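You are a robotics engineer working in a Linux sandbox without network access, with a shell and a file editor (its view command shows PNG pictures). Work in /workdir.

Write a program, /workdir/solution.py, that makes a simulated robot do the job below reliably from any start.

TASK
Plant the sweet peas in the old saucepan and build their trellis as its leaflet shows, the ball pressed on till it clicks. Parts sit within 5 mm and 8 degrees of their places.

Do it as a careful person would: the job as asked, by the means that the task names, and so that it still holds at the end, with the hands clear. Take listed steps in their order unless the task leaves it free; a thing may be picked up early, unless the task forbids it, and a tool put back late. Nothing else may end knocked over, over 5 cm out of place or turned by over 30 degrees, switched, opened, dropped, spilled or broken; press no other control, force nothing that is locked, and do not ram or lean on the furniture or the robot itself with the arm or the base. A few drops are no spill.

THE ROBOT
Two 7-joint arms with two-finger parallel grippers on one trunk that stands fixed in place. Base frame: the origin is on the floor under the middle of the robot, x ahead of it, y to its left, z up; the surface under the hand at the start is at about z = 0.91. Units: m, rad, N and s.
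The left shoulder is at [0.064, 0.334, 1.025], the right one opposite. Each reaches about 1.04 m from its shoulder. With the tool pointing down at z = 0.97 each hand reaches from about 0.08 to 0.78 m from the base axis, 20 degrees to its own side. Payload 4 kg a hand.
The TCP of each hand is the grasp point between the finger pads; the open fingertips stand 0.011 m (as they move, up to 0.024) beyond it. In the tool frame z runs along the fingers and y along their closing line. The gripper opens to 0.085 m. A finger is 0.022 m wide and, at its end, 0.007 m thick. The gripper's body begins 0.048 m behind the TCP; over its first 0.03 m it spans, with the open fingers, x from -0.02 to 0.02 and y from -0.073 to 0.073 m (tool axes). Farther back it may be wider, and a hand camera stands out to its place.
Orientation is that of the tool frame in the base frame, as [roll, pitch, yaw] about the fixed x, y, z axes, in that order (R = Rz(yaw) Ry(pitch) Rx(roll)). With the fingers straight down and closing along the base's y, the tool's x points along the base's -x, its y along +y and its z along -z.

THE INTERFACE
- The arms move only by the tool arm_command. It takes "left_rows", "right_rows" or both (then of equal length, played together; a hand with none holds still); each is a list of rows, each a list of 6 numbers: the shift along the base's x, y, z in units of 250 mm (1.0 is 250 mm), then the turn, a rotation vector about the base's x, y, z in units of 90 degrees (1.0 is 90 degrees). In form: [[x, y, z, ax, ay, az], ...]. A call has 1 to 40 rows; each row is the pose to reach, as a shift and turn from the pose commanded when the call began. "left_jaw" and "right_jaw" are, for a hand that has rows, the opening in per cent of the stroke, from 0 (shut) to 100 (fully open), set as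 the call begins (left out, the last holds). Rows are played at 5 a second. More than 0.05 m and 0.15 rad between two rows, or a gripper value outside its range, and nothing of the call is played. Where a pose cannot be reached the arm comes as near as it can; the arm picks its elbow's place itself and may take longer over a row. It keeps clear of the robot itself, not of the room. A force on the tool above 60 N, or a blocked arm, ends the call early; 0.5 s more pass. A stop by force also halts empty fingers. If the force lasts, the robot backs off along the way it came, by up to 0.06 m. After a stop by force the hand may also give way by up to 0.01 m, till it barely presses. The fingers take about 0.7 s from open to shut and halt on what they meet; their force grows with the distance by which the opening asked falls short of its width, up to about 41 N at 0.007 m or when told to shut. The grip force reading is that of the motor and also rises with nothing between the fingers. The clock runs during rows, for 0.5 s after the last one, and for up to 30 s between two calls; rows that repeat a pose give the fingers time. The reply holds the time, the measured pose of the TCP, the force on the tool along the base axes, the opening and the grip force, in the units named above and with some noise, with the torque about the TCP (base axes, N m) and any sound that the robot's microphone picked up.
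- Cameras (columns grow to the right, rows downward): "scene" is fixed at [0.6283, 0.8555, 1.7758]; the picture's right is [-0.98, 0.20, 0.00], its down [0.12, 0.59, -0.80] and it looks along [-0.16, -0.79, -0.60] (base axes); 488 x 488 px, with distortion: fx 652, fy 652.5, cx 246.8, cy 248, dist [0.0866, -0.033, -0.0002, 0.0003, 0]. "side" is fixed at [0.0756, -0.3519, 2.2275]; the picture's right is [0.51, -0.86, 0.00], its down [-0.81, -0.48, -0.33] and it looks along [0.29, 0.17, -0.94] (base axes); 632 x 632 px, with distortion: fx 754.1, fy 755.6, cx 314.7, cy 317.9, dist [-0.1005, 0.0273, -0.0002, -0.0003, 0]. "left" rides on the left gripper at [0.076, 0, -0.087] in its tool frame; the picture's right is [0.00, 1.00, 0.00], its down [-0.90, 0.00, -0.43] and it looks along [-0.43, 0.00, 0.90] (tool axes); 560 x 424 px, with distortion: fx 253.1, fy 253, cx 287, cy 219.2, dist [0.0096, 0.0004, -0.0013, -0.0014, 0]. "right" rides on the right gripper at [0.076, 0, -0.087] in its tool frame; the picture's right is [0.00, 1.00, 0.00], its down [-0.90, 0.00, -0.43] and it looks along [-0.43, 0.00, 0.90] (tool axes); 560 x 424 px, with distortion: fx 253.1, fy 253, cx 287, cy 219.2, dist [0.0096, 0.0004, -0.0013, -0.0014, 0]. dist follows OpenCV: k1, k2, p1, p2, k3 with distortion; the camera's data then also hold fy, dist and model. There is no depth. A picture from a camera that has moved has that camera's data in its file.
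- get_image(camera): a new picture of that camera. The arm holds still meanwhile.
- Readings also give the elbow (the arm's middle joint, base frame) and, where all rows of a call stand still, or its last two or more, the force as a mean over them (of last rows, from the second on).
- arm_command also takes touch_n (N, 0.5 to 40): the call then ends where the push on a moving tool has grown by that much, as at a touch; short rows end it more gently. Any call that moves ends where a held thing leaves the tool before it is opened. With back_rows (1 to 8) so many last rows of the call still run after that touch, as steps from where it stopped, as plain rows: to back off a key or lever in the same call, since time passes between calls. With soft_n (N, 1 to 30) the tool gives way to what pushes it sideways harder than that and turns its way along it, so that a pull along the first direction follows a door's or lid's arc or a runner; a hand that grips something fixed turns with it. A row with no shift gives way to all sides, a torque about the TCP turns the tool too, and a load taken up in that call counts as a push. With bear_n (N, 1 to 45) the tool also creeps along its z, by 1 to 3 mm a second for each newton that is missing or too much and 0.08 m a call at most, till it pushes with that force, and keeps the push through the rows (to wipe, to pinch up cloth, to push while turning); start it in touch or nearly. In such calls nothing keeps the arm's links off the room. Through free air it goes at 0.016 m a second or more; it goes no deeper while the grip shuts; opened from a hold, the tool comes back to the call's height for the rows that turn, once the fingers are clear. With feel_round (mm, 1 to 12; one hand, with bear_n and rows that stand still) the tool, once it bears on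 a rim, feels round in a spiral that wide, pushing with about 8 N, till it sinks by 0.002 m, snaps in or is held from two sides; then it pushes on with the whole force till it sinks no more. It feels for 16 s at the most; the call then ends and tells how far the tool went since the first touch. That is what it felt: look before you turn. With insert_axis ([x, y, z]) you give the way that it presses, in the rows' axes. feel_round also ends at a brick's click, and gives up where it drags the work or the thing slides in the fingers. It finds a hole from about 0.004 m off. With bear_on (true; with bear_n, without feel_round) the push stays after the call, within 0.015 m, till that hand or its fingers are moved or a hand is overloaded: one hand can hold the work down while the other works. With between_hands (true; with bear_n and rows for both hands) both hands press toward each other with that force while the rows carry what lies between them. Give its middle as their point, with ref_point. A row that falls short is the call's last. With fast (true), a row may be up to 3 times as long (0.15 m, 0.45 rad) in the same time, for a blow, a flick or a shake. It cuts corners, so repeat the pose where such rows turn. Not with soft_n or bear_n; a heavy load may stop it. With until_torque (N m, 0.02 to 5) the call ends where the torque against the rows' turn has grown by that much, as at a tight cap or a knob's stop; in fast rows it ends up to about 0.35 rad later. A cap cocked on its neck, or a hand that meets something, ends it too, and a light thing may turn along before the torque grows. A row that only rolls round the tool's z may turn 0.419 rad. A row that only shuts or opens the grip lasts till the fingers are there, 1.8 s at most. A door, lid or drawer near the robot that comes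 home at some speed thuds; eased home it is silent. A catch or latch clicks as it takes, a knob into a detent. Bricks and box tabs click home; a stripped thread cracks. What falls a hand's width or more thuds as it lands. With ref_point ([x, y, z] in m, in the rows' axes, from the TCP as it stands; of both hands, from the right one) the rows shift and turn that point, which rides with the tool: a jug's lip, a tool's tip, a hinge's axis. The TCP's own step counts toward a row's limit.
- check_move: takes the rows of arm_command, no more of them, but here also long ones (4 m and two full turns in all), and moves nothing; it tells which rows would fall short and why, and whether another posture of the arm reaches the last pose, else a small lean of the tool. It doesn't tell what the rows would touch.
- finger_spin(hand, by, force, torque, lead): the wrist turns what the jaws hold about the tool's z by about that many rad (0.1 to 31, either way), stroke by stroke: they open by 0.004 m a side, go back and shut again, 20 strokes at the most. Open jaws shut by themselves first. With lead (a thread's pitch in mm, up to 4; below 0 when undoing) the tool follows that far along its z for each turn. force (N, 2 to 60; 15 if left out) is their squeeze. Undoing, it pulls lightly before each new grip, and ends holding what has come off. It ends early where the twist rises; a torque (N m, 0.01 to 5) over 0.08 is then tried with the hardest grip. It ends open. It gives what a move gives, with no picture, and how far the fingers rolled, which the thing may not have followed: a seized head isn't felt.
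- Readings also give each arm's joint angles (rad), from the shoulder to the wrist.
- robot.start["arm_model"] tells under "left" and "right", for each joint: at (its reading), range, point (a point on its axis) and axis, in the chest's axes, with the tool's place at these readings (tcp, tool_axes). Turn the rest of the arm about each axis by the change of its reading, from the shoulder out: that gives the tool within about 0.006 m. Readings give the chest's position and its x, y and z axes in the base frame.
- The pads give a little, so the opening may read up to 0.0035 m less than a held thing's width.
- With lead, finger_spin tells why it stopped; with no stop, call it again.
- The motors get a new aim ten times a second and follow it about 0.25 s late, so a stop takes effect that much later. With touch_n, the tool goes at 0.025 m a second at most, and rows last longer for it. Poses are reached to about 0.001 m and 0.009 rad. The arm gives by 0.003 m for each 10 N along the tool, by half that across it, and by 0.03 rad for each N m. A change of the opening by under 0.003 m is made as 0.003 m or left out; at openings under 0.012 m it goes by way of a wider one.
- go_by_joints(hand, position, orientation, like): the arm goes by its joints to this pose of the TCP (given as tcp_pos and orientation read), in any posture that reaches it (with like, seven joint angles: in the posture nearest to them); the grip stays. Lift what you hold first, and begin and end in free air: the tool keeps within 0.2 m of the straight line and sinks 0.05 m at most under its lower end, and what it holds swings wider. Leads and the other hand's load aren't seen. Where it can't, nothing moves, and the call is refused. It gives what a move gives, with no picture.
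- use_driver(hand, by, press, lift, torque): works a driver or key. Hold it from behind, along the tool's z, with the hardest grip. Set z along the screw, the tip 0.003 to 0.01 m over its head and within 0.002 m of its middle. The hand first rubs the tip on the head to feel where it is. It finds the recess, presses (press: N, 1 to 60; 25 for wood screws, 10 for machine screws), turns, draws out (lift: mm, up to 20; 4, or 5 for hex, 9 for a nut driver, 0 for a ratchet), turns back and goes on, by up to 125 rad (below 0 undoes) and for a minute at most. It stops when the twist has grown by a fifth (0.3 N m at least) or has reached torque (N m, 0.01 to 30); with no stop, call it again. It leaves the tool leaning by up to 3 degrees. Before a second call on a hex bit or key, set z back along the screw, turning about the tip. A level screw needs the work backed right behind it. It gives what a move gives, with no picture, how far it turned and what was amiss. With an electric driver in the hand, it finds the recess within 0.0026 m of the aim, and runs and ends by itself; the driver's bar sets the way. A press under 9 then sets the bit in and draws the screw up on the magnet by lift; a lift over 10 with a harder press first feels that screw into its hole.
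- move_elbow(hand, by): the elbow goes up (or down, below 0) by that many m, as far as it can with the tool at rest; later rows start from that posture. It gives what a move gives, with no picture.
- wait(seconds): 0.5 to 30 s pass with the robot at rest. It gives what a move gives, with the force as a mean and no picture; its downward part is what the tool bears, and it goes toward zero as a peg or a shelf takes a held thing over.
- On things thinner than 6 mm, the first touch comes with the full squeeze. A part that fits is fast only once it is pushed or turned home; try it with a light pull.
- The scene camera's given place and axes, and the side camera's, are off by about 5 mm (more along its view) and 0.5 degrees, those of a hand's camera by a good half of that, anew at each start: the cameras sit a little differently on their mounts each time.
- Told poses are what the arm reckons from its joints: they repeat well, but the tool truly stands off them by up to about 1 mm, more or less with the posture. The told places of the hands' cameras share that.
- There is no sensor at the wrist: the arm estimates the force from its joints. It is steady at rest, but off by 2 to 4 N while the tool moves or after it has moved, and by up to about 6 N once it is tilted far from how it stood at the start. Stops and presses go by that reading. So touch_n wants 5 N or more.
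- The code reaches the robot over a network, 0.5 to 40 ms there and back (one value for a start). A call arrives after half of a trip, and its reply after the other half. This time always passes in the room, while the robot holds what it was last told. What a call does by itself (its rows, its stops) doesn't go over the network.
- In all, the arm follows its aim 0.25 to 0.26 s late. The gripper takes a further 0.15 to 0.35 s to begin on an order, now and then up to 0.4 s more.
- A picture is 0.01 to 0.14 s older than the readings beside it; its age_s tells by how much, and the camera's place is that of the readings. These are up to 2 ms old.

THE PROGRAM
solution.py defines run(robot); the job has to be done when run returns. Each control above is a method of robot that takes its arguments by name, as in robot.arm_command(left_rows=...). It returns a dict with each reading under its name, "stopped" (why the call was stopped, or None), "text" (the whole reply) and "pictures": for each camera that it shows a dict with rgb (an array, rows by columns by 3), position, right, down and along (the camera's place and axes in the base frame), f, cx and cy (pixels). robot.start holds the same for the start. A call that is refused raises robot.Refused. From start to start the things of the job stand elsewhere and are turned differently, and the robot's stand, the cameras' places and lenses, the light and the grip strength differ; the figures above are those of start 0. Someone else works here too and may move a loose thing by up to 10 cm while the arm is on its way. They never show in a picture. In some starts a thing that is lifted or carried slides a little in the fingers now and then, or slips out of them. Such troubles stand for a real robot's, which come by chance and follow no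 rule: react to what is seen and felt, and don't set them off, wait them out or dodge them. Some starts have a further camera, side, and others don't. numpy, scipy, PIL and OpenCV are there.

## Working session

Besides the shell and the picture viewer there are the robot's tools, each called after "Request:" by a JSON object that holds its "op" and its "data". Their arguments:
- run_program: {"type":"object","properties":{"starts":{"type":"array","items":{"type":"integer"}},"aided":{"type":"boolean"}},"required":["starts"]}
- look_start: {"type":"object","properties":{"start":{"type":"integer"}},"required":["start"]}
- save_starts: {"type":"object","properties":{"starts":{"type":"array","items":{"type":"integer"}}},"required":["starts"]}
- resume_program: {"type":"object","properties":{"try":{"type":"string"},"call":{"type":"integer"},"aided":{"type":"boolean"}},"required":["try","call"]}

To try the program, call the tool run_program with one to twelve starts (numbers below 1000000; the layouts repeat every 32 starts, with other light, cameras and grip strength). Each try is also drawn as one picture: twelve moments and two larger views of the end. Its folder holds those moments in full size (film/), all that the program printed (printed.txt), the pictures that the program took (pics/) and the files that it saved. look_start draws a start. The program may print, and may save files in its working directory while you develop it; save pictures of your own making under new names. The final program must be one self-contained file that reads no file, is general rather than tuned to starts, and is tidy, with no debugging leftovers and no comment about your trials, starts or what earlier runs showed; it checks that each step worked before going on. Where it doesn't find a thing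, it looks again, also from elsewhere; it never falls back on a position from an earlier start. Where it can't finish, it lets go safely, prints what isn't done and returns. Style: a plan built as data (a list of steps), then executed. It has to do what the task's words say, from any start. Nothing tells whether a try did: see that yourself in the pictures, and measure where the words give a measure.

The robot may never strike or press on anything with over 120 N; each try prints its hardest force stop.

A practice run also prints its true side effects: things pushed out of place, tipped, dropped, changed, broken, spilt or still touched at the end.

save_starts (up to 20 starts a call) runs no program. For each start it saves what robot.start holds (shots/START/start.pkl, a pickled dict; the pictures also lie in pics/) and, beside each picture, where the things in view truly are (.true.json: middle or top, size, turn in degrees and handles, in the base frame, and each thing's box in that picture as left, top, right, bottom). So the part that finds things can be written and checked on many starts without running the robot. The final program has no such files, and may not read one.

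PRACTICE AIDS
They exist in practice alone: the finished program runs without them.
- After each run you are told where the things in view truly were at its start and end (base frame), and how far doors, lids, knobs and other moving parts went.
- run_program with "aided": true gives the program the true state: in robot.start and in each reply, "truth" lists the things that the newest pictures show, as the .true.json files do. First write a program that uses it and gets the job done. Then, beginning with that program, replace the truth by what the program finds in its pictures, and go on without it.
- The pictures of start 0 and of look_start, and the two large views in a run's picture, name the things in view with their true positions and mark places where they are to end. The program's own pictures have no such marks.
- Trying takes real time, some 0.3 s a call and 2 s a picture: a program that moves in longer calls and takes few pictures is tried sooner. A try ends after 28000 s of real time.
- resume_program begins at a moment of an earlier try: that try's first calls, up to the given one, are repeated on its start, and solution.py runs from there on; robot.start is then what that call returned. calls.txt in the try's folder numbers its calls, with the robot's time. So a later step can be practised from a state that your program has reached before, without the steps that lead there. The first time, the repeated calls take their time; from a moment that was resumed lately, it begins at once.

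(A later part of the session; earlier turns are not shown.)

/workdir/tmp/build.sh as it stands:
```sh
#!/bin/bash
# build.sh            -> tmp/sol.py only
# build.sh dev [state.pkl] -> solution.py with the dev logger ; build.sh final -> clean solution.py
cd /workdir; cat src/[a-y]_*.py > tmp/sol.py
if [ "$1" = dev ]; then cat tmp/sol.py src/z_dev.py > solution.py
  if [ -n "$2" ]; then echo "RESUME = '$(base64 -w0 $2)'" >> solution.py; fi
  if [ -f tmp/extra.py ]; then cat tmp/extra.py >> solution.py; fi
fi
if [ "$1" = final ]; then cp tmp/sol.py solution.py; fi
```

```bash
cd /workdir; cat src/f_mover.py src/z_dev.py; grep -l "SLOW\|REFUSED\|blocked" runs/033*/printed.txt; grep -h "SLOW\|REFUSED\|blocked" runs/033*/printed.txt | cut -c1-220 | head -20
```

```text
# ---------------------------------------------------------------- moving

STROKE = 0.085
CAMERA = np.array([0.076, 0, -0.087])
LEVERS = np.array([0.7, 0.8, 0.55, 0.6, 0.3, 0.33, 0.12])    # how far each joint swings the hand, per rad
MARGIN = 0.01                                                # kept to spare on free paths
HAND_BULK = np.array([(0, 0, z, 0.046, 0.008) for z in (-0.12, -0.17, -0.22, -0.27)]
                     + [(0, y, z, r, 0.008) for z, r in ((-0.065, 0.04), (-0.012, 0.034)) for y in (-0.036, 0.036)]
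                     + [(0.072, 0, -0.1, 0.034, 0.008), (0.055, 0, -0.155, 0.052, 0.008)])
NO_LOAD = np.zeros((0, 5))


def other(hand):
    return HANDS[hand == "left"]


def travel(a, b):
    return np.linalg.norm((a - b) * (LEVERS + 0.2), axis=-1)


def load_spheres(shape, in_tool):
    points = place(in_tool, shape.sparse)
    return np.c_[points, np.full((len(points), 2), (0.004, 0.006))]


def along(tools, spacing):
    """Tool poses on the straight ways between these, no farther apart than the spacing."""
    result = [tools[0]]
    for a, b in zip(tools, tools[1:]):
        count = int(np.linalg.norm(difference(a, b) * (1, 1, 1, 0.2, 0.2, 0.2)) / spacing) + 1
        result += [between(a, b, (k + 1) / count) for k in range(count)]
    return np.array(result)


class Pathfinder:
    """Grows two trees of free ways in joint space till they meet, then straightens the path."""

    def __init__(self, arm, allowed, random):
        self.arm, self.allowed, self.random = arm, allowed, random

    @staticmethod
    def steps(a, b):
        return np.linspace(a, b, int(np.abs(b - a) @ LEVERS / 0.025) + 2)[1:]

    def free(self, a, b):
        postures = self.steps(a, b)
        return all(self.allowed(postures[k::4]).all() for k in (1, 3, 0, 2) if k < len(postures))

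    def extend(self, tree, aim, branch=None):
        """Grow a branch (the nearest, if none is given) toward an aim; returns it, or None if it is stuck."""
        branch = branch or tree[travel(np.array([b[-1] for b in tree]), aim).argmin()]
        postures = self.steps(branch[-1], aim)
        for first in range(0, len(postures), 6):
            good = self.allowed(postures[first:first + 6])
            if not good.all():
                postures = postures[:int(0.75 * (first + good.argmin()))]
                break
        if len(postures):
            tree.append(branch + [postures[-1]])
            return tree[-1]
        return None

    def sprout(self, end):
        """A tree that begins with the straight ways out of a tight spot."""
        tree, tool = [[end]], self.arm.forward(end[None])[0][0]
        for way in (Z, -tool[:3, 2], Z - tool[:3, 2], Z - X, Z + Y - X):
            branch = [end]
            for distance in (0.03, 0.07, 0.12, 0.18, 0.25):
                (aim,), (reached,) = self.arm.follow(branch[-1][None], shifted(tool, distance * unit(way)))
                branch = reached and self.arm.slack(aim) > 0.04 and self.extend(tree, aim, branch)
                if not branch or (branch[-1] != aim).any():
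                    break
        return tree

    def between(self, start, goal):
        if self.free(start, goal):
            return [start, goal]
        trees = [self.sprout(start), self.sprout(goal)]
        for attempt in range(500):
            tree, facing = trees[attempt % 2], trees[1 - attempt % 2]
            near = tree[self.random.integers(len(tree))][-1]
            near = near + self.random.random() ** 2 * (facing[0][0] - near)
            aim = near + self.random.normal(0, self.random.uniform(0.05, 0.3 + attempt / 500), 7) * (1 - LEVERS / 2)
            branch = self.extend(tree, np.clip(aim, self.arm.low + 0.06, self.arm.high - 0.06))
            answer = branch and self.extend(facing, branch[-1])
            if answer and (answer[-1] == branch[-1]).all():
                path = branch + answer[-2::-1]
                return self.straighten(path[::-1] if attempt % 2 else path)
        return None

    def straighten(self, path):
        for _ in range(3):
            short = [0]
            while short[-1] < len(path) - 1:
                short.append(next(k for k in range(len(path) - 1, short[-1], -1)
                                  if k == short[-1] + 1 or self.free(path[short[-1]], path[k])))
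            path = [path[k] for k in short]
            for k in range(1, len(path) - 1):
                legs = travel(np.array(path[k - 1:k + 1]), np.array(path[k:k + 2]))
                straight = path[k - 1] + legs[0] / legs.sum() * (path[k + 1] - path[k - 1])
                for share in [0.5, 0.25] + [0.7 * joint for joint in np.eye(7)]:
                    nearer = path[k] + share * (straight - path[k])
                    if travel(nearer, path[k]) > 0.04 and self.free(path[k - 1], nearer) and self.free(nearer, path[k + 1]):
                        path[k] = nearer
        return path


class Mover:
    """The robot's readings, cameras and moves."""

    def __init__(self, robot, room):
        self.robot, self.room, self.readings = robot, room, robot.start
        self.arms = {hand: Arm(robot.start, hand) for hand in HANDS}
        self.mounts = {hand: np.eye(4) for hand in HANDS}
        self.loads = {hand: NO_LOAD for hand in HANDS}
        self.least_widths = {hand: 0.0 for hand in HANDS}
        self.snapped = False
        self.random = np.random.default_rng(0)

    def tool(self, hand):
        rotation = Rotation.from_euler("xyz", self.readings[hand + "_orientation"]).as_matrix()
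        return pose(self.readings[hand + "_tcp_pos"], rotation)

    def posture(self, hand):
        return np.array(self.readings[hand + "_joint angles"])

    def width(self, hand):
        return float(np.clip(self.readings[hand + "_width"], 0, STROKE))

    def body(self, hand):
        return self.arms[hand].spheres(self.posture(hand)[None], hand_spheres(self.width(hand)))[0]

    def bulk(self, hand, postures=None):
        """The arm as a few large spheres, now or in each of these postures."""
        postures = self.posture(hand)[None] if postures is None else postures
        return self.arms[hand].spheres(postures, np.vstack([HAND_BULK, self.loads[hand][::6] + (0, 0, 0, 0.01, 0)]))

    def view(self, hand):
        picture = self.robot.get_image(camera=hand)["pictures"][hand]
        return View(picture, hand, self.mounts[hand], np.vstack([self.body(h) for h in HANDS]))

    def take_load(self, hand, spheres):
        self.loads[hand] = spheres
        self.least_widths[hand] = self.width(hand) - 0.006 if len(spheres) else 0.0

    def call(self, control, **arguments):
        """Use a control of the robot; returns why it was stopped, if it was."""
        try:
            self.readings = getattr(self.robot, control)(**arguments)
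        except self.robot.Refused as refusal:
            raise NoRoom(f"the robot refused a move: {refusal}") from refusal
        self.snapped |= bool(re.search("heard:.*(snap|click)", self.readings["text"]))
        for hand in HANDS:
            if len(self.loads[hand]) and ("left the tool" in (self.readings["stopped"] or "")
                                          or self.width(hand) < self.least_widths[hand]):
                self.take_load(hand, NO_LOAD)
                raise Slipped(f"the part slipped out of the {hand} hand")
        return self.readings["stopped"]

    def jaw(self, hand, width):
        opening = float(np.clip(100 * width / STROKE, 0, 100))
        return self.call("arm_command", **{hand + "_rows": [[0.0] * 6], hand + "_jaw": opening})

    def line(self, hand, goal, speed=0.1, **options):
        """Move straight; returns why the move was stopped, if it was."""
        step = difference(self.tool(hand), goal)
        count = int(min(max(np.linalg.norm(step[:3]) / (0.2 * speed), np.linalg.norm(step[3:]) / 0.1), 39)) + 1
        rows = np.outer(np.arange(1, count + 1) / count, step / np.repeat([0.25, np.pi / 2], 3))
        return self.call("arm_command", **{hand + "_rows": rows.tolist()}, **options)

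    def feel(self, hand, goal, speed, force=6):
        """Go to a pose unless something bears against it, through a passing rub; returns the way that is left."""
        left = np.inf
        for _ in range(6):
            touched = self.line(hand, goal, speed, touch_n=force)
            left, before = np.linalg.norm(difference(self.tool(hand), goal)[:3]), left
            if not touched:
                return 0.0
            if left < 0.002 or left > before - 0.001:
                break
        return left

    def rise(self, hand, height):
        """Go straight up toward a height, as far as the arm and the room allow."""
        arm, start, posture = self.arms[hand], self.tool(hand), self.posture(hand)[None]
        at_tool = np.vstack([hand_spheres(self.width(hand)), self.loads[hand]])
        others, goal = np.vstack([self.bulk(other(hand))[0], MAST]), start

        def spare(q):
            return min(self.room.gap(arm.spheres(q, at_tool))[0], apart(self.bulk(hand, q), others)[0])

        least = min(spare(posture), 0) - 0.002
        while goal[2, 3] < height:
            posture, (reached,) = arm.follow(posture, shifted(goal, 0.01 * Z))
            if not reached or arm.slack(posture) < 0.03 or spare(posture) < least:
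                break
            goal = shifted(goal, 0.01 * Z)
        if goal is not start:
            self.line(hand, goal)

    def routes(self, hand, tools, margin=0.0):
        """Arm postures along straight moves through these tool poses: (postures, room to spare)."""
        arm = self.arms[hand]
        tools = along(tools, 0.04)
        route = arm.postures(tools[0])[:, None]
        if apart(carry(tools, HAND_BULK), arm.column[:4]).min() < margin:
            route = route[:0]
        for tool in tools[1:]:
            if len(route):
                q, reached = arm.follow(route[:, -1], tool)
                route = np.concatenate([route, q[:, None]], 1)[reached & (arm.slack(q) > 0.05)]
        if not len(route):
            return route, np.zeros(0)
        links = arm.link_spheres(arm.forward(route.reshape(-1, 7))[1])
        fixed = np.vstack([MAST, self.arms[other(hand)].column])
        spare = np.minimum(self.room.gap(links), apart(links, fixed)).reshape(route.shape[:2]).min(1)
        ease = np.minimum(0.15 * arm.slack(route), 0.1 * np.abs(route[..., 5])).min(1)    # a straight wrist is unsteady
        return route[spare > margin], np.minimum(spare, ease)[spare > margin]

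    def path(self, hand, goal):
        """Postures from here to a goal, with free and straight ways between them in joint space."""
        arm, load = self.arms[hand], self.loads[hand]
        at_tool = np.vstack([hand_spheres(self.width(hand)), load])
        others = np.vstack([self.bulk(other(hand))[0], MAST])

        def spare(postures):
            """Room to the things and the robot; the hand stays off the table, and a load low over it."""
            spheres, bulk = arm.spheres(postures, at_tool), self.bulk(hand, postures)
            robot = np.minimum(apart(bulk, others), apart(bulk[:, len(arm.LINKS):], arm.column[:4]))
            lowest = (spheres[..., 2] - spheres[..., 3])[:, len(arm.LINKS):].min(1)
            x, _, z = spheres[:, -len(load):, :3].mean(1).T
            return np.c_[self.room.gap(spheres), robot, lowest - TABLE - 0.07,
                         np.minimum(x - front, TABLE + 0.52 - z) if len(load) else np.ones(len(x))]

        def allowed(postures):
            """Near an end that is itself tight, less room is asked for."""
            gained = widening * np.abs(postures[:, None] - ends) @ LEVERS
            return (spare(postures) > np.minimum((at_ends + gained[..., None]).min(1), MARGIN)).all(1)

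        ends = np.array([self.posture(hand), goal])
        for widening, inset in ((0.06, 0.06), (0.02, 0.02), (0.008, -0.06)):
            front = self.room.back - TABLE_DEPTH + inset
            at_ends = spare(ends) - (0.002, 0.002, 0.01, 0.02)
            path = Pathfinder(arm, allowed, self.random).between(*ends)
            if path:
                return path
        return None

    def swing(self, hand, start, goal):
        """Go by the joints, in nearly straight pieces: round a long bend the robot would choose a way of its own."""
        postures, largest = np.linspace(start, goal, 5), np.abs(goal - start).max()
        if largest < 0.003:
            return
        tools = self.arms[hand].forward(postures)[0]
        straight = carry(between(tools[0], tools[-1], 0.5)[None], HAND_BULK)
        bend = np.linalg.norm(carry(tools[2:3], HAND_BULK) - straight, axis=2).max()
        if bend < 0.008 + max(self.room.gap(self.bulk(hand, postures)).min(), 0) / 2 and largest < 0.8:
            with warnings.catch_warnings():
                warnings.filterwarnings("ignore", "Gimbal lock")
                orientation = Rotation.from_matrix(tools[-1, :3, :3]).as_euler("xyz").tolist()
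            try:
                stopped = self.call("go_by_joints", hand=hand, position=tools[-1, :3, 3].tolist(),
                                    orientation=orientation, like=goal.tolist())
            except NoRoom:
                stopped = largest < 0.15 and self.line(hand, tools[-1])
            if stopped:
                raise Trouble(f"the {hand} arm was {stopped}")
            if largest < 0.15 or np.abs(difference(self.tool(hand), tools[-1])).max() < 0.03:
                return
        self.swing(hand, start, (start + goal) / 2)
        self.swing(hand, (start + goal) / 2, goal)

    def go(self, hand, route, may_ask=True, lookout=lambda: None):
        """Go to the first posture of a route, with a lookout before each leg; the other arm makes way for all of it."""
        sweep = np.vstack(self.bulk(hand, route))
        if apart(self.bulk(other(hand)), sweep) < MARGIN and may_ask:
            self.make_way(other(hand), sweep)
        path = self.path(hand, route[0])
        if path is None and may_ask:
            self.make_way(other(hand), np.vstack(self.bulk(hand, np.linspace(self.posture(hand), route[0], 6))))
            path = self.path(hand, route[0])
        if path is None:
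            raise NoRoom(f"no free way for the {hand} arm")
        for start, goal in zip(path, path[1:]):
            lookout()
            self.swing(hand, start, goal)

    def take_up(self, hand, options, sweep=NO_LOAD, may_ask=False):
        """Go to one of these (cost, tool pose), the cheapest with the way there counted in."""
        at_tool = np.vstack([hand_spheres(self.width(hand)), self.loads[hand]])
        others = np.vstack([MAST, sweep] + ([] if may_ask else [self.bulk(other(hand))[0]]))
        found, count = [], 0
        for cost, tool in options:
            if apart(carry(tool[None], HAND_BULK), others) > MARGIN \
                    and self.room.gap(carry(tool[None], at_tool)) > 1.5 * MARGIN:
                routes, spare = self.routes(hand, [tool], MARGIN)
                if len(routes):
                    clear = apart(self.bulk(hand, routes[:, 0]), others)
                    costs = cost + travel(routes[:, 0], self.posture(hand)) - 20 * np.minimum(spare, clear)
                    if clear.max() > 1.5 * MARGIN:
                        best = np.where(clear > 1.5 * MARGIN, costs, np.inf).argmin()
                        found.append((costs[best], routes[best]))
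                        count += 1
            if count == 40:
                break
        for _, route in sorted(found, key=lambda option: option[0])[:3]:
            try:
                return self.go(hand, route, may_ask)
            except NoRoom:
                continue
        raise NoRoom(f"no free place for the {hand} hand")

    def make_way(self, hand, sweep):
        side, here = SIDES[hand], self.tool(hand)
        tools = [shifted(pointing(azimuth, tilt, above), (x, side * y, z)) for x, y, z, azimuth, tilt, above
                 in product((0.24, 0.33), (0.2, 0.3, 0.4), np.arange(1.12, 1.7, 0.12), (-40, 0, 40), (15, 60), (0, 1))]
        tools += [shifted(here, (-x, side * y, z)) for x, y, z in product((0, 0.06, 0.12), repeat=3)]
        options = [(np.linalg.norm(difference(here, tool) * (2, 2, 2, 0.5, 0.5, 0.5)), tool) for tool in tools]
        options.sort(key=lambda option: option[0])
        try:
            self.take_up(hand, options, sweep + (0, 0, 0, 0.03, 0))
        except NoRoom:
            self.take_up(hand, options, sweep)

    def rise_clear(self, hand):
        """Lift a hand above all that may stand on the table, with a free choice of the arm's posture."""
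        tool = self.tool(hand)
        rises = [(x, SIDES[hand] * y, max(self.room.floor + 0.05 - tool[2, 3], 0))
                 for x, y in product((0, -0.03, 0.03), repeat=2)]
        self.take_up(hand, [(20 * np.hypot(*rise[:2]), shifted(tool @ turn(Y, -tilt), rise))
                            for rise, tilt in product(rises, (20, 35))], may_ask=True)

    def park(self, hand):
        """Take a hand well clear of everything."""
        things = [np.c_[place(t.frame, t.shape.sparse[::10]), np.full((len(t.shape.sparse[::10]), 2), (0.05, 0))]
                  for t in self.room.things if t.frame is not None]
        if things and apart(self.bulk(hand), np.vstack(things)) < 0:
            self.make_way(hand, np.vstack(things))

    def watch(self, hand, points, distance, dislike, ignore=()):
        """A list with a view of these points, by the other hand if this one is full; empty if it can't get there."""
        hand = other(hand) if len(self.loads[hand]) else hand
        try:
            self.aim_camera(hand, points, distance, dislike, ignore=ignore, may_ask=not len(self.loads[other(hand)]))
        except Slipped:
            raise
        except Trouble as trouble:
            print(f"One look is left out: {trouble}.")
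            return []
        return [self.view(hand)]

    def aim_camera(self, hand, points, distance, dislike, sweep=NO_LOAD, ignore=(), may_ask=False):
        """Turn a camera on these points from a direction that is little disliked and that nothing blocks."""
        points = np.reshape(points, (-1, 3))
        middle = (points.min(0) + points.max(0)) / 2
        blocking = self.bulk(other(hand))[0, :0 if may_ask else None] if sweep is NO_LOAD else self.body(other(hand))
        here = self.tool(hand)
        options = []
        for azimuth, elevation, farther in product(range(0, 360, 15), (10, 25, 40, 55, 70), (1, 1.3, 1.7)):
            toward = polar(np.cos(np.radians(elevation)), azimuth, np.sin(np.radians(elevation)))
            eye = middle + farther * distance * toward
            if np.linalg.norm(eye - self.arms[hand].shoulder) > 0.9 or dislike(azimuth, elevation) > 10:
                continue
            hidden = 1 - self.room.in_sight(eye, points, np.vstack([blocking, MAST]), ignore).mean()
            for roll in range(0, 360, 90):
                tool = pointing(azimuth + 180, 90 - elevation, False) @ turn(Z, roll) @ turn(Y, 10)
                tool = shifted(tool, eye - place(tool, CAMERA))
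                cost = dislike(azimuth, elevation) + 8 * hidden + 3 * (farther - 1)
                options.append((cost + 0.3 * np.linalg.norm(difference(here, tool)[3:]), tool))
        self.take_up(hand, sorted(options, key=lambda option: option[0]), sweep, may_ask)


# ================================================================ DEV ONLY
import pickle, base64, traceback, time
np.set_printoptions(precision=4, suppress=True, linewidth=170)
DEV = {"n": 0, "truth": {}, "G": None, "k": 0}
RESUME = None
_print = print
def print(*a, **k):
    with open("log.txt", "a") as f: _print(*a, **k, file=f)
    if not str(a[0]).startswith((" ", "==", "choose", "wall", "depth", "check", "CRASH")): _print(*a, **k)
def mm(v): return "[" + " ".join(f"{1000*a:.1f}" for a in v[:3]) + ("|" + " ".join(f"{np.degrees(a):.1f}" for a in v[3:]) if len(v) > 3 else "") + "]"
class Spy:
    def __init__(s, r): s.r = r; s.start = r.start; s.Refused = r.Refused; s.last = r.start
    def __getattr__(s, name):
        def f(**k):
            cpu = time.process_time() - DEV.get("cpu", 0); q0 = DEV["G"].mover.posture(k.get("hand", "left")) if DEV["G"] else 0
            try: out = getattr(s.r, name)(**k)
            except s.r.Refused as e:
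                print("  REFUSED", DEV["n"], name, e, {a: np.round(b, 3).tolist() for a, b in k.items() if a in ("position", "orientation", "like")}, DEV["G"].mover.posture(k.get("hand", "left"))); raise
            DEV["n"] += 1; DEV["cpu"] = time.process_time() if "t" in out else DEV.get("cpu", 0); took = out.get("t", DEV.get("t", 0)) - DEV.get("t", 0) - cpu; DEV["t"] = out.get("t", DEV.get("t", 0))
            with open("moves.pkl", "ab") as fh: pickle.dump((DEV["n"], name, k, {a: b for a, b in out.items() if a not in ("pictures", "text", "arm_model")}), fh)
            if name == "get_image":
                if out.get("truth"):
                    tr = out["truth"]; DEV["truth"] = tr["things"] if isinstance(tr, dict) else tr
                return out
            h = k.get("hand") or ("left" if "left_rows" in k else "right")
            extra = " ".join(f"{a.split('_')[-1 if a.endswith('jaw') else 0]}={b:.0f}" for a, b in k.items() if a.endswith("jaw") or a in ("touch_n", "bear_n", "feel_round", "soft_n"))
            note = ""
            if name == "go_by_joints":
                e = np.abs(np.array(out[h + "_joint angles"]) - k["like"]).max(); note = f"qerr {e:.2f}" if e > 0.2 else ""
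                extra_t = took - 0.7 - 2.89 * np.abs(np.array(out[h + "_joint angles"]) - q0).max()
                if extra_t > 0.7: note += f" SLOW {extra_t:.1f} cpu {cpu:.1f}"
            low = out["text"].lower()
            snd = [l for l in out["text"].splitlines() if any(w in l.lower() for w in ("sound", "click", "thud", "felt", "heard"))]
            if extra or out["stopped"] or note or snd or np.abs(out[h + "_wrist_force"]).max() > 8:
                print(f"  #{DEV['n']} t{out['t']:.0f} {h[0]} {name[:3]} {extra} p{np.array(out[h+'_tcp_pos'])} F{np.round(out[h+'_wrist_force'],1)} w{out[h+'_width']:.4f} g{out[h+'_grip_force']:.0f}", (out["stopped"] or "").split(";")[0].replace("the force on the tool changed by as much as was asked", "TOUCH"), note, *snd)
            return out
        return f
def draw(view, items, sc=3):
    im = (255 * (np.clip(view.image, 0, 255) / 255) ** 0.6).astype(np.uint8)[:, :, ::-1].copy(); im[view.free < 0.5] //= 2
    im = cv2.resize(im, None, fx=sc, fy=sc, interpolation=cv2.INTER_CUBIC); allp = []
    for shape, frame in items:
        pts, nr, col = outline(shape, frame, view, view.frame)
        if not len(pts): continue
        uv = view.project(place(frame, pts))[0]; f, c = edges(view, uv, nr, col, 2.5 * shape.rough // 0.5 * 0.5); allp.append(uv)
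        for p, ff, cc in zip(uv, f, c):
            cv2.circle(im, tuple(np.round(((p + 0.5) * sc - 0.5) * 16).astype(int)), 10, (0, 255, 0) if cc > 0.5 and abs(ff) < 1.2 * shape.rough else (0, 0, 255), -1, cv2.LINE_AA, 4)
    if allp:
        a = np.vstack(allp); lo = np.maximum((a.min(0) - 30) * sc, 0).astype(int); hi = ((a.max(0) + 30) * sc).astype(int); im = im[lo[1]:hi[1], lo[0]:hi[0]]
    if view.frame[2, 1] > 0: im = cv2.rotate(im, cv2.ROTATE_180)
    return im
SHAPES = {k: v for k, v in list(globals().items()) if isinstance(v, Shape)}
def shape_name(s): return next((k for k, v in SHAPES.items() if v is s), "?")
_fit = fit
def fit(guesses, views, *a, **k):
    before = [(shape_name(g.shape), g.frame, g.doubt, g.pivot) for g in guesses]
    out = _fit(guesses, views, *a, **k)
    who = traceback.extract_stack()[-2].name
    if who == "measure" and not a:
        if guesses: print("  mates", "; ".join(mm(difference(f, g.frame)) for (n, f, _, _), g in zip(before, guesses)))
        return out
    if (who == "find_at" or not who.startswith("find") or (who == "find_turn" and 0)) and not (who == "confirm" and len(views) > 3):
        tag = f"{DEV['n']:03d}_{who}_{DEV['k']}"; DEV["k"] += 1
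        if len(views) < 5: print(f"  fit {tag}:", "; ".join(f"{n} {mm(difference(f, g.frame))} " + ",".join(f"{m:.0f}/{c}" for m, c in zip(g.match, g.count)) for (n, f, _, _), g in zip(before, guesses)))
        pickle.dump({"before": before, "after": [g.frame for g in guesses], "views": [(v.number, v.hand, v.frame, np.packbits(v.free > 0.5)) for v in views],
                     "things": [(t.name, shape_name(t.shape), t.frame) for t in DEV["G"].room.things]}, open(f"fit_{tag}.pkl", "wb"))
    return out
_view = Mover.view
def view(s, hand):
    v = _view(s, hand); DEV["pic"] = DEV.get("pic", 0) + 1; v.number = DEV["pic"]; return v
Mover.view = view
KEY = {"saucepan": "saucepan", "rack": "rack", "cane": "beaded", "label": "label", "blue": "blue", "white": "white", "dome": "dome", "ball": "ball", "seedling": "seedling"}
def versus(t):
    c = [x for x in DEV["truth"] if KEY[t.name.split()[0]] in x["name"]]
    if not c or t.frame is None: return f"{t.name}: -"
    pts = place(t.frame, t.shape.cloud); mid = (pts.min(0) + pts.max(0)) / 2
    x = min(c, key=lambda x: np.linalg.norm(np.array(x["centre"]) - mid))
    return f"{t.name}: err{mm(np.r_[mid[:2] - x['centre'][:2], pts[:, 2].min() - x['foot_top_z'][0]])} true z{x['foot_top_z']} tilt {x['tilt']} yaw {x['yaw']} (mine {heading(t.frame[:3, 0]) - 90:.1f})"
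def state(G):
    return {"things": [(t.frame, t.placed, shape_name(t.looks)) for t in G.room.things], "slots": [next((k for k, x in enumerate(RACK_SLOTS) if x is t.slot), None) for t in G.room.things], "held": G.held and (G.room.things.index(G.held.part), G.held.hand, G.held.in_tool, G.held.width, next((k for k, x in enumerate(RACK_SLOTS) if x is G.held.slot), None)), "mounts": G.mover.mounts, "room": (G.room.floor, G.room.wall, G.room.back), "n": DEV["n"]}
def wrap(cls, name, after):
    old = getattr(cls, name)
    def new(s, *a, **k):
        out = old(s, *a, **k); after(s, a, out); return out
    setattr(cls, name, new)
def saved(G, label):
    pickle.dump(state(G), open(f"state_{DEV['n']}.pkl", "wb")); print(f"== {label} done at call {DEV['n']} t {G.mover.readings['t']:.0f} cpu {time.process_time():.0f}")
def after_survey(s, a, out):
    print("wall", s.room.wall, "back", s.room.back, "mounts", {h: mm(difference(np.eye(4), m)) for h, m in s.mover.mounts.items()})
    if DEV["truth"]:
        for t in s.room.things: print("  ", versus(t))
    saved(DEV["G"], "survey")
wrap(Eyes, "survey", after_survey)
def after_choose(s, a, out):
    tz = out[3].tool[:3, :3]; print(f"choose {out[0].name} {out[2]} aside {out[1]} leeway {s.room.leeway} w {out[3].width} tilt {angle(tz[:, 2], -Z):.0f} az {heading(tz[:, 2]):.0f} above {int(tz[2, 0] > 0)} at {out[0].frame[:3, 3]}")
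wrap(Gardener, "choose", after_choose)
def after_put(s, a, out):
    if DEV["truth"]: print("  ", out, versus(a[1]))
    saved(s, a[1].name)
def after_measure(s, a, out):
    h = s.held; t = Thing(h.part.name, h.part.shape, 0, [], frame=s.mover.tool(h.hand) @ out[0])
    if DEV["truth"]: print(f"  grip #{DEV['n']} moved {1000 * np.linalg.norm(place(out[0], t.shape.sparse) - place(h.in_tool, t.shape.sparse), axis=1).max():.1f} mytilt {angle(t.frame[:3, 2], Z):.0f}", versus(t))
wrap(Gardener, "measure", after_measure)
wrap(Gardener, "check", after_put)
def dump(tag):
    G = DEV["G"]; st = state(G); st["readings"] = {k: v for k, v in G.mover.readings.items() if k not in ("pictures", "truth")}
    st["start"] = {k: v for k, v in G.mover.robot.start.items() if k not in ("pictures", "truth")}; st["loads"] = G.mover.loads; st["path"] = DEV.get("path"); st["leeway"] = G.room.leeway; st["extra"] = {k: v for k, v in vars(G).items() if isinstance(v, (float, np.ndarray))}
    pickle.dump(st, open(f"dump_{tag}.pkl", "wb"))
def after_path(s, a, out):
    DEV["path"] = a
    if out is None: print("  no path", a[0], DEV["n"]); dump(f"path{DEV['n']}")
wrap(Mover, "path", after_path)
_init = Gardener.__init__
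def init(s, robot):
    _init(s, robot); DEV["G"] = s
    if RESUME:
        st = pickle.loads(base64.b64decode(RESUME)); DEV["n"] = st["n"]; s.mover.mounts = st["mounts"]; s.room.floor, s.room.wall, s.room.back = st["room"]
        for t, (f, p, l) in zip(s.room.things, st["things"]): t.frame, t.placed, t.looks = f, p, SHAPES[l]
        for t, k in zip(s.room.things, st["slots"]): t.slot = None if k is None else RACK_SLOTS[k]
        if st["held"]: s.held = Held(s.room.things[st["held"][0]], *st["held"][1:4], None if st["held"][4] is None else RACK_SLOTS[st["held"][4]], False); s.mover.take_load(s.held.hand, load_spheres(s.held.part.shape, s.held.in_tool))
        s.steps = s.steps[sum(t.placed for t in s.room.things):]; s.eyes.survey = lambda: None
        if "left_tcp_pos" not in robot.start or "arm_model" not in robot.start: print("resume keys", list(robot.start))
Gardener.__init__ = init
_run = run
def run(robot):
    try: _run(Spy(robot))
    except Exception as e: print("CRASH", repr(e), [f"{f.name}:{f.lineno}" for f in traceback.extract_tb(e.__traceback__)]); dump("crash")
```

```bash
cd /workdir; cat tmp/ed.py; cat tmp/sum.py; bash tmp/build.sh dev; tail -5 solution.py; python -c "import ast;ast.parse(open('solution.py').read())"
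```

```text
def sub(f,a,b):
    f='/workdir/src/'+f; s=open(f).read(); assert s.count(a)==1,(f,s.count(a),a); open(f,'w').write(s.replace(a,b))
"""sum.py RUNPREFIX : events of each run"""
import glob,sys,re
for r in sorted(glob.glob(f'/workdir/runs/{sys.argv[1]}_*'),key=lambda r:int(r.split('start')[1])):
    L=open(r+'/log.txt').read().splitlines(); n=0; ev=[]; t=0
    for l in L:
        m=re.search(r'#(\d+) t(\d+)',l)
        if m: n,t=m.groups()
        if not l.startswith((' ','==','choose','wall')) : ev.append(f'#{n} '+re.sub(r"^Step '[^']*': ",'',l)[:90])
        if l.startswith('choose') and ('aside True' in l or 'leeway 0.0' in l): ev.append(f'#{n} ['+' '.join(l.split()[1:9])+']')
    out=[]
    for e in ev:
        if out and out[-1].split(' ',1)[1].rstrip('+')==e.split(' ',1)[1]: out[-1]+='+'
        else: out.append(e)
    print(r.split('_')[-1],f't{t}',' | '.join(out)[:700])
Gardener.__init__ = init
_run = run
def run(robot):
    try: _run(Spy(robot))
    except Exception as e: print("CRASH", repr(e), [f"{f.name}:{f.lineno}" for f in traceback.extract_tb(e.__traceback__)]); dump("crash")
```

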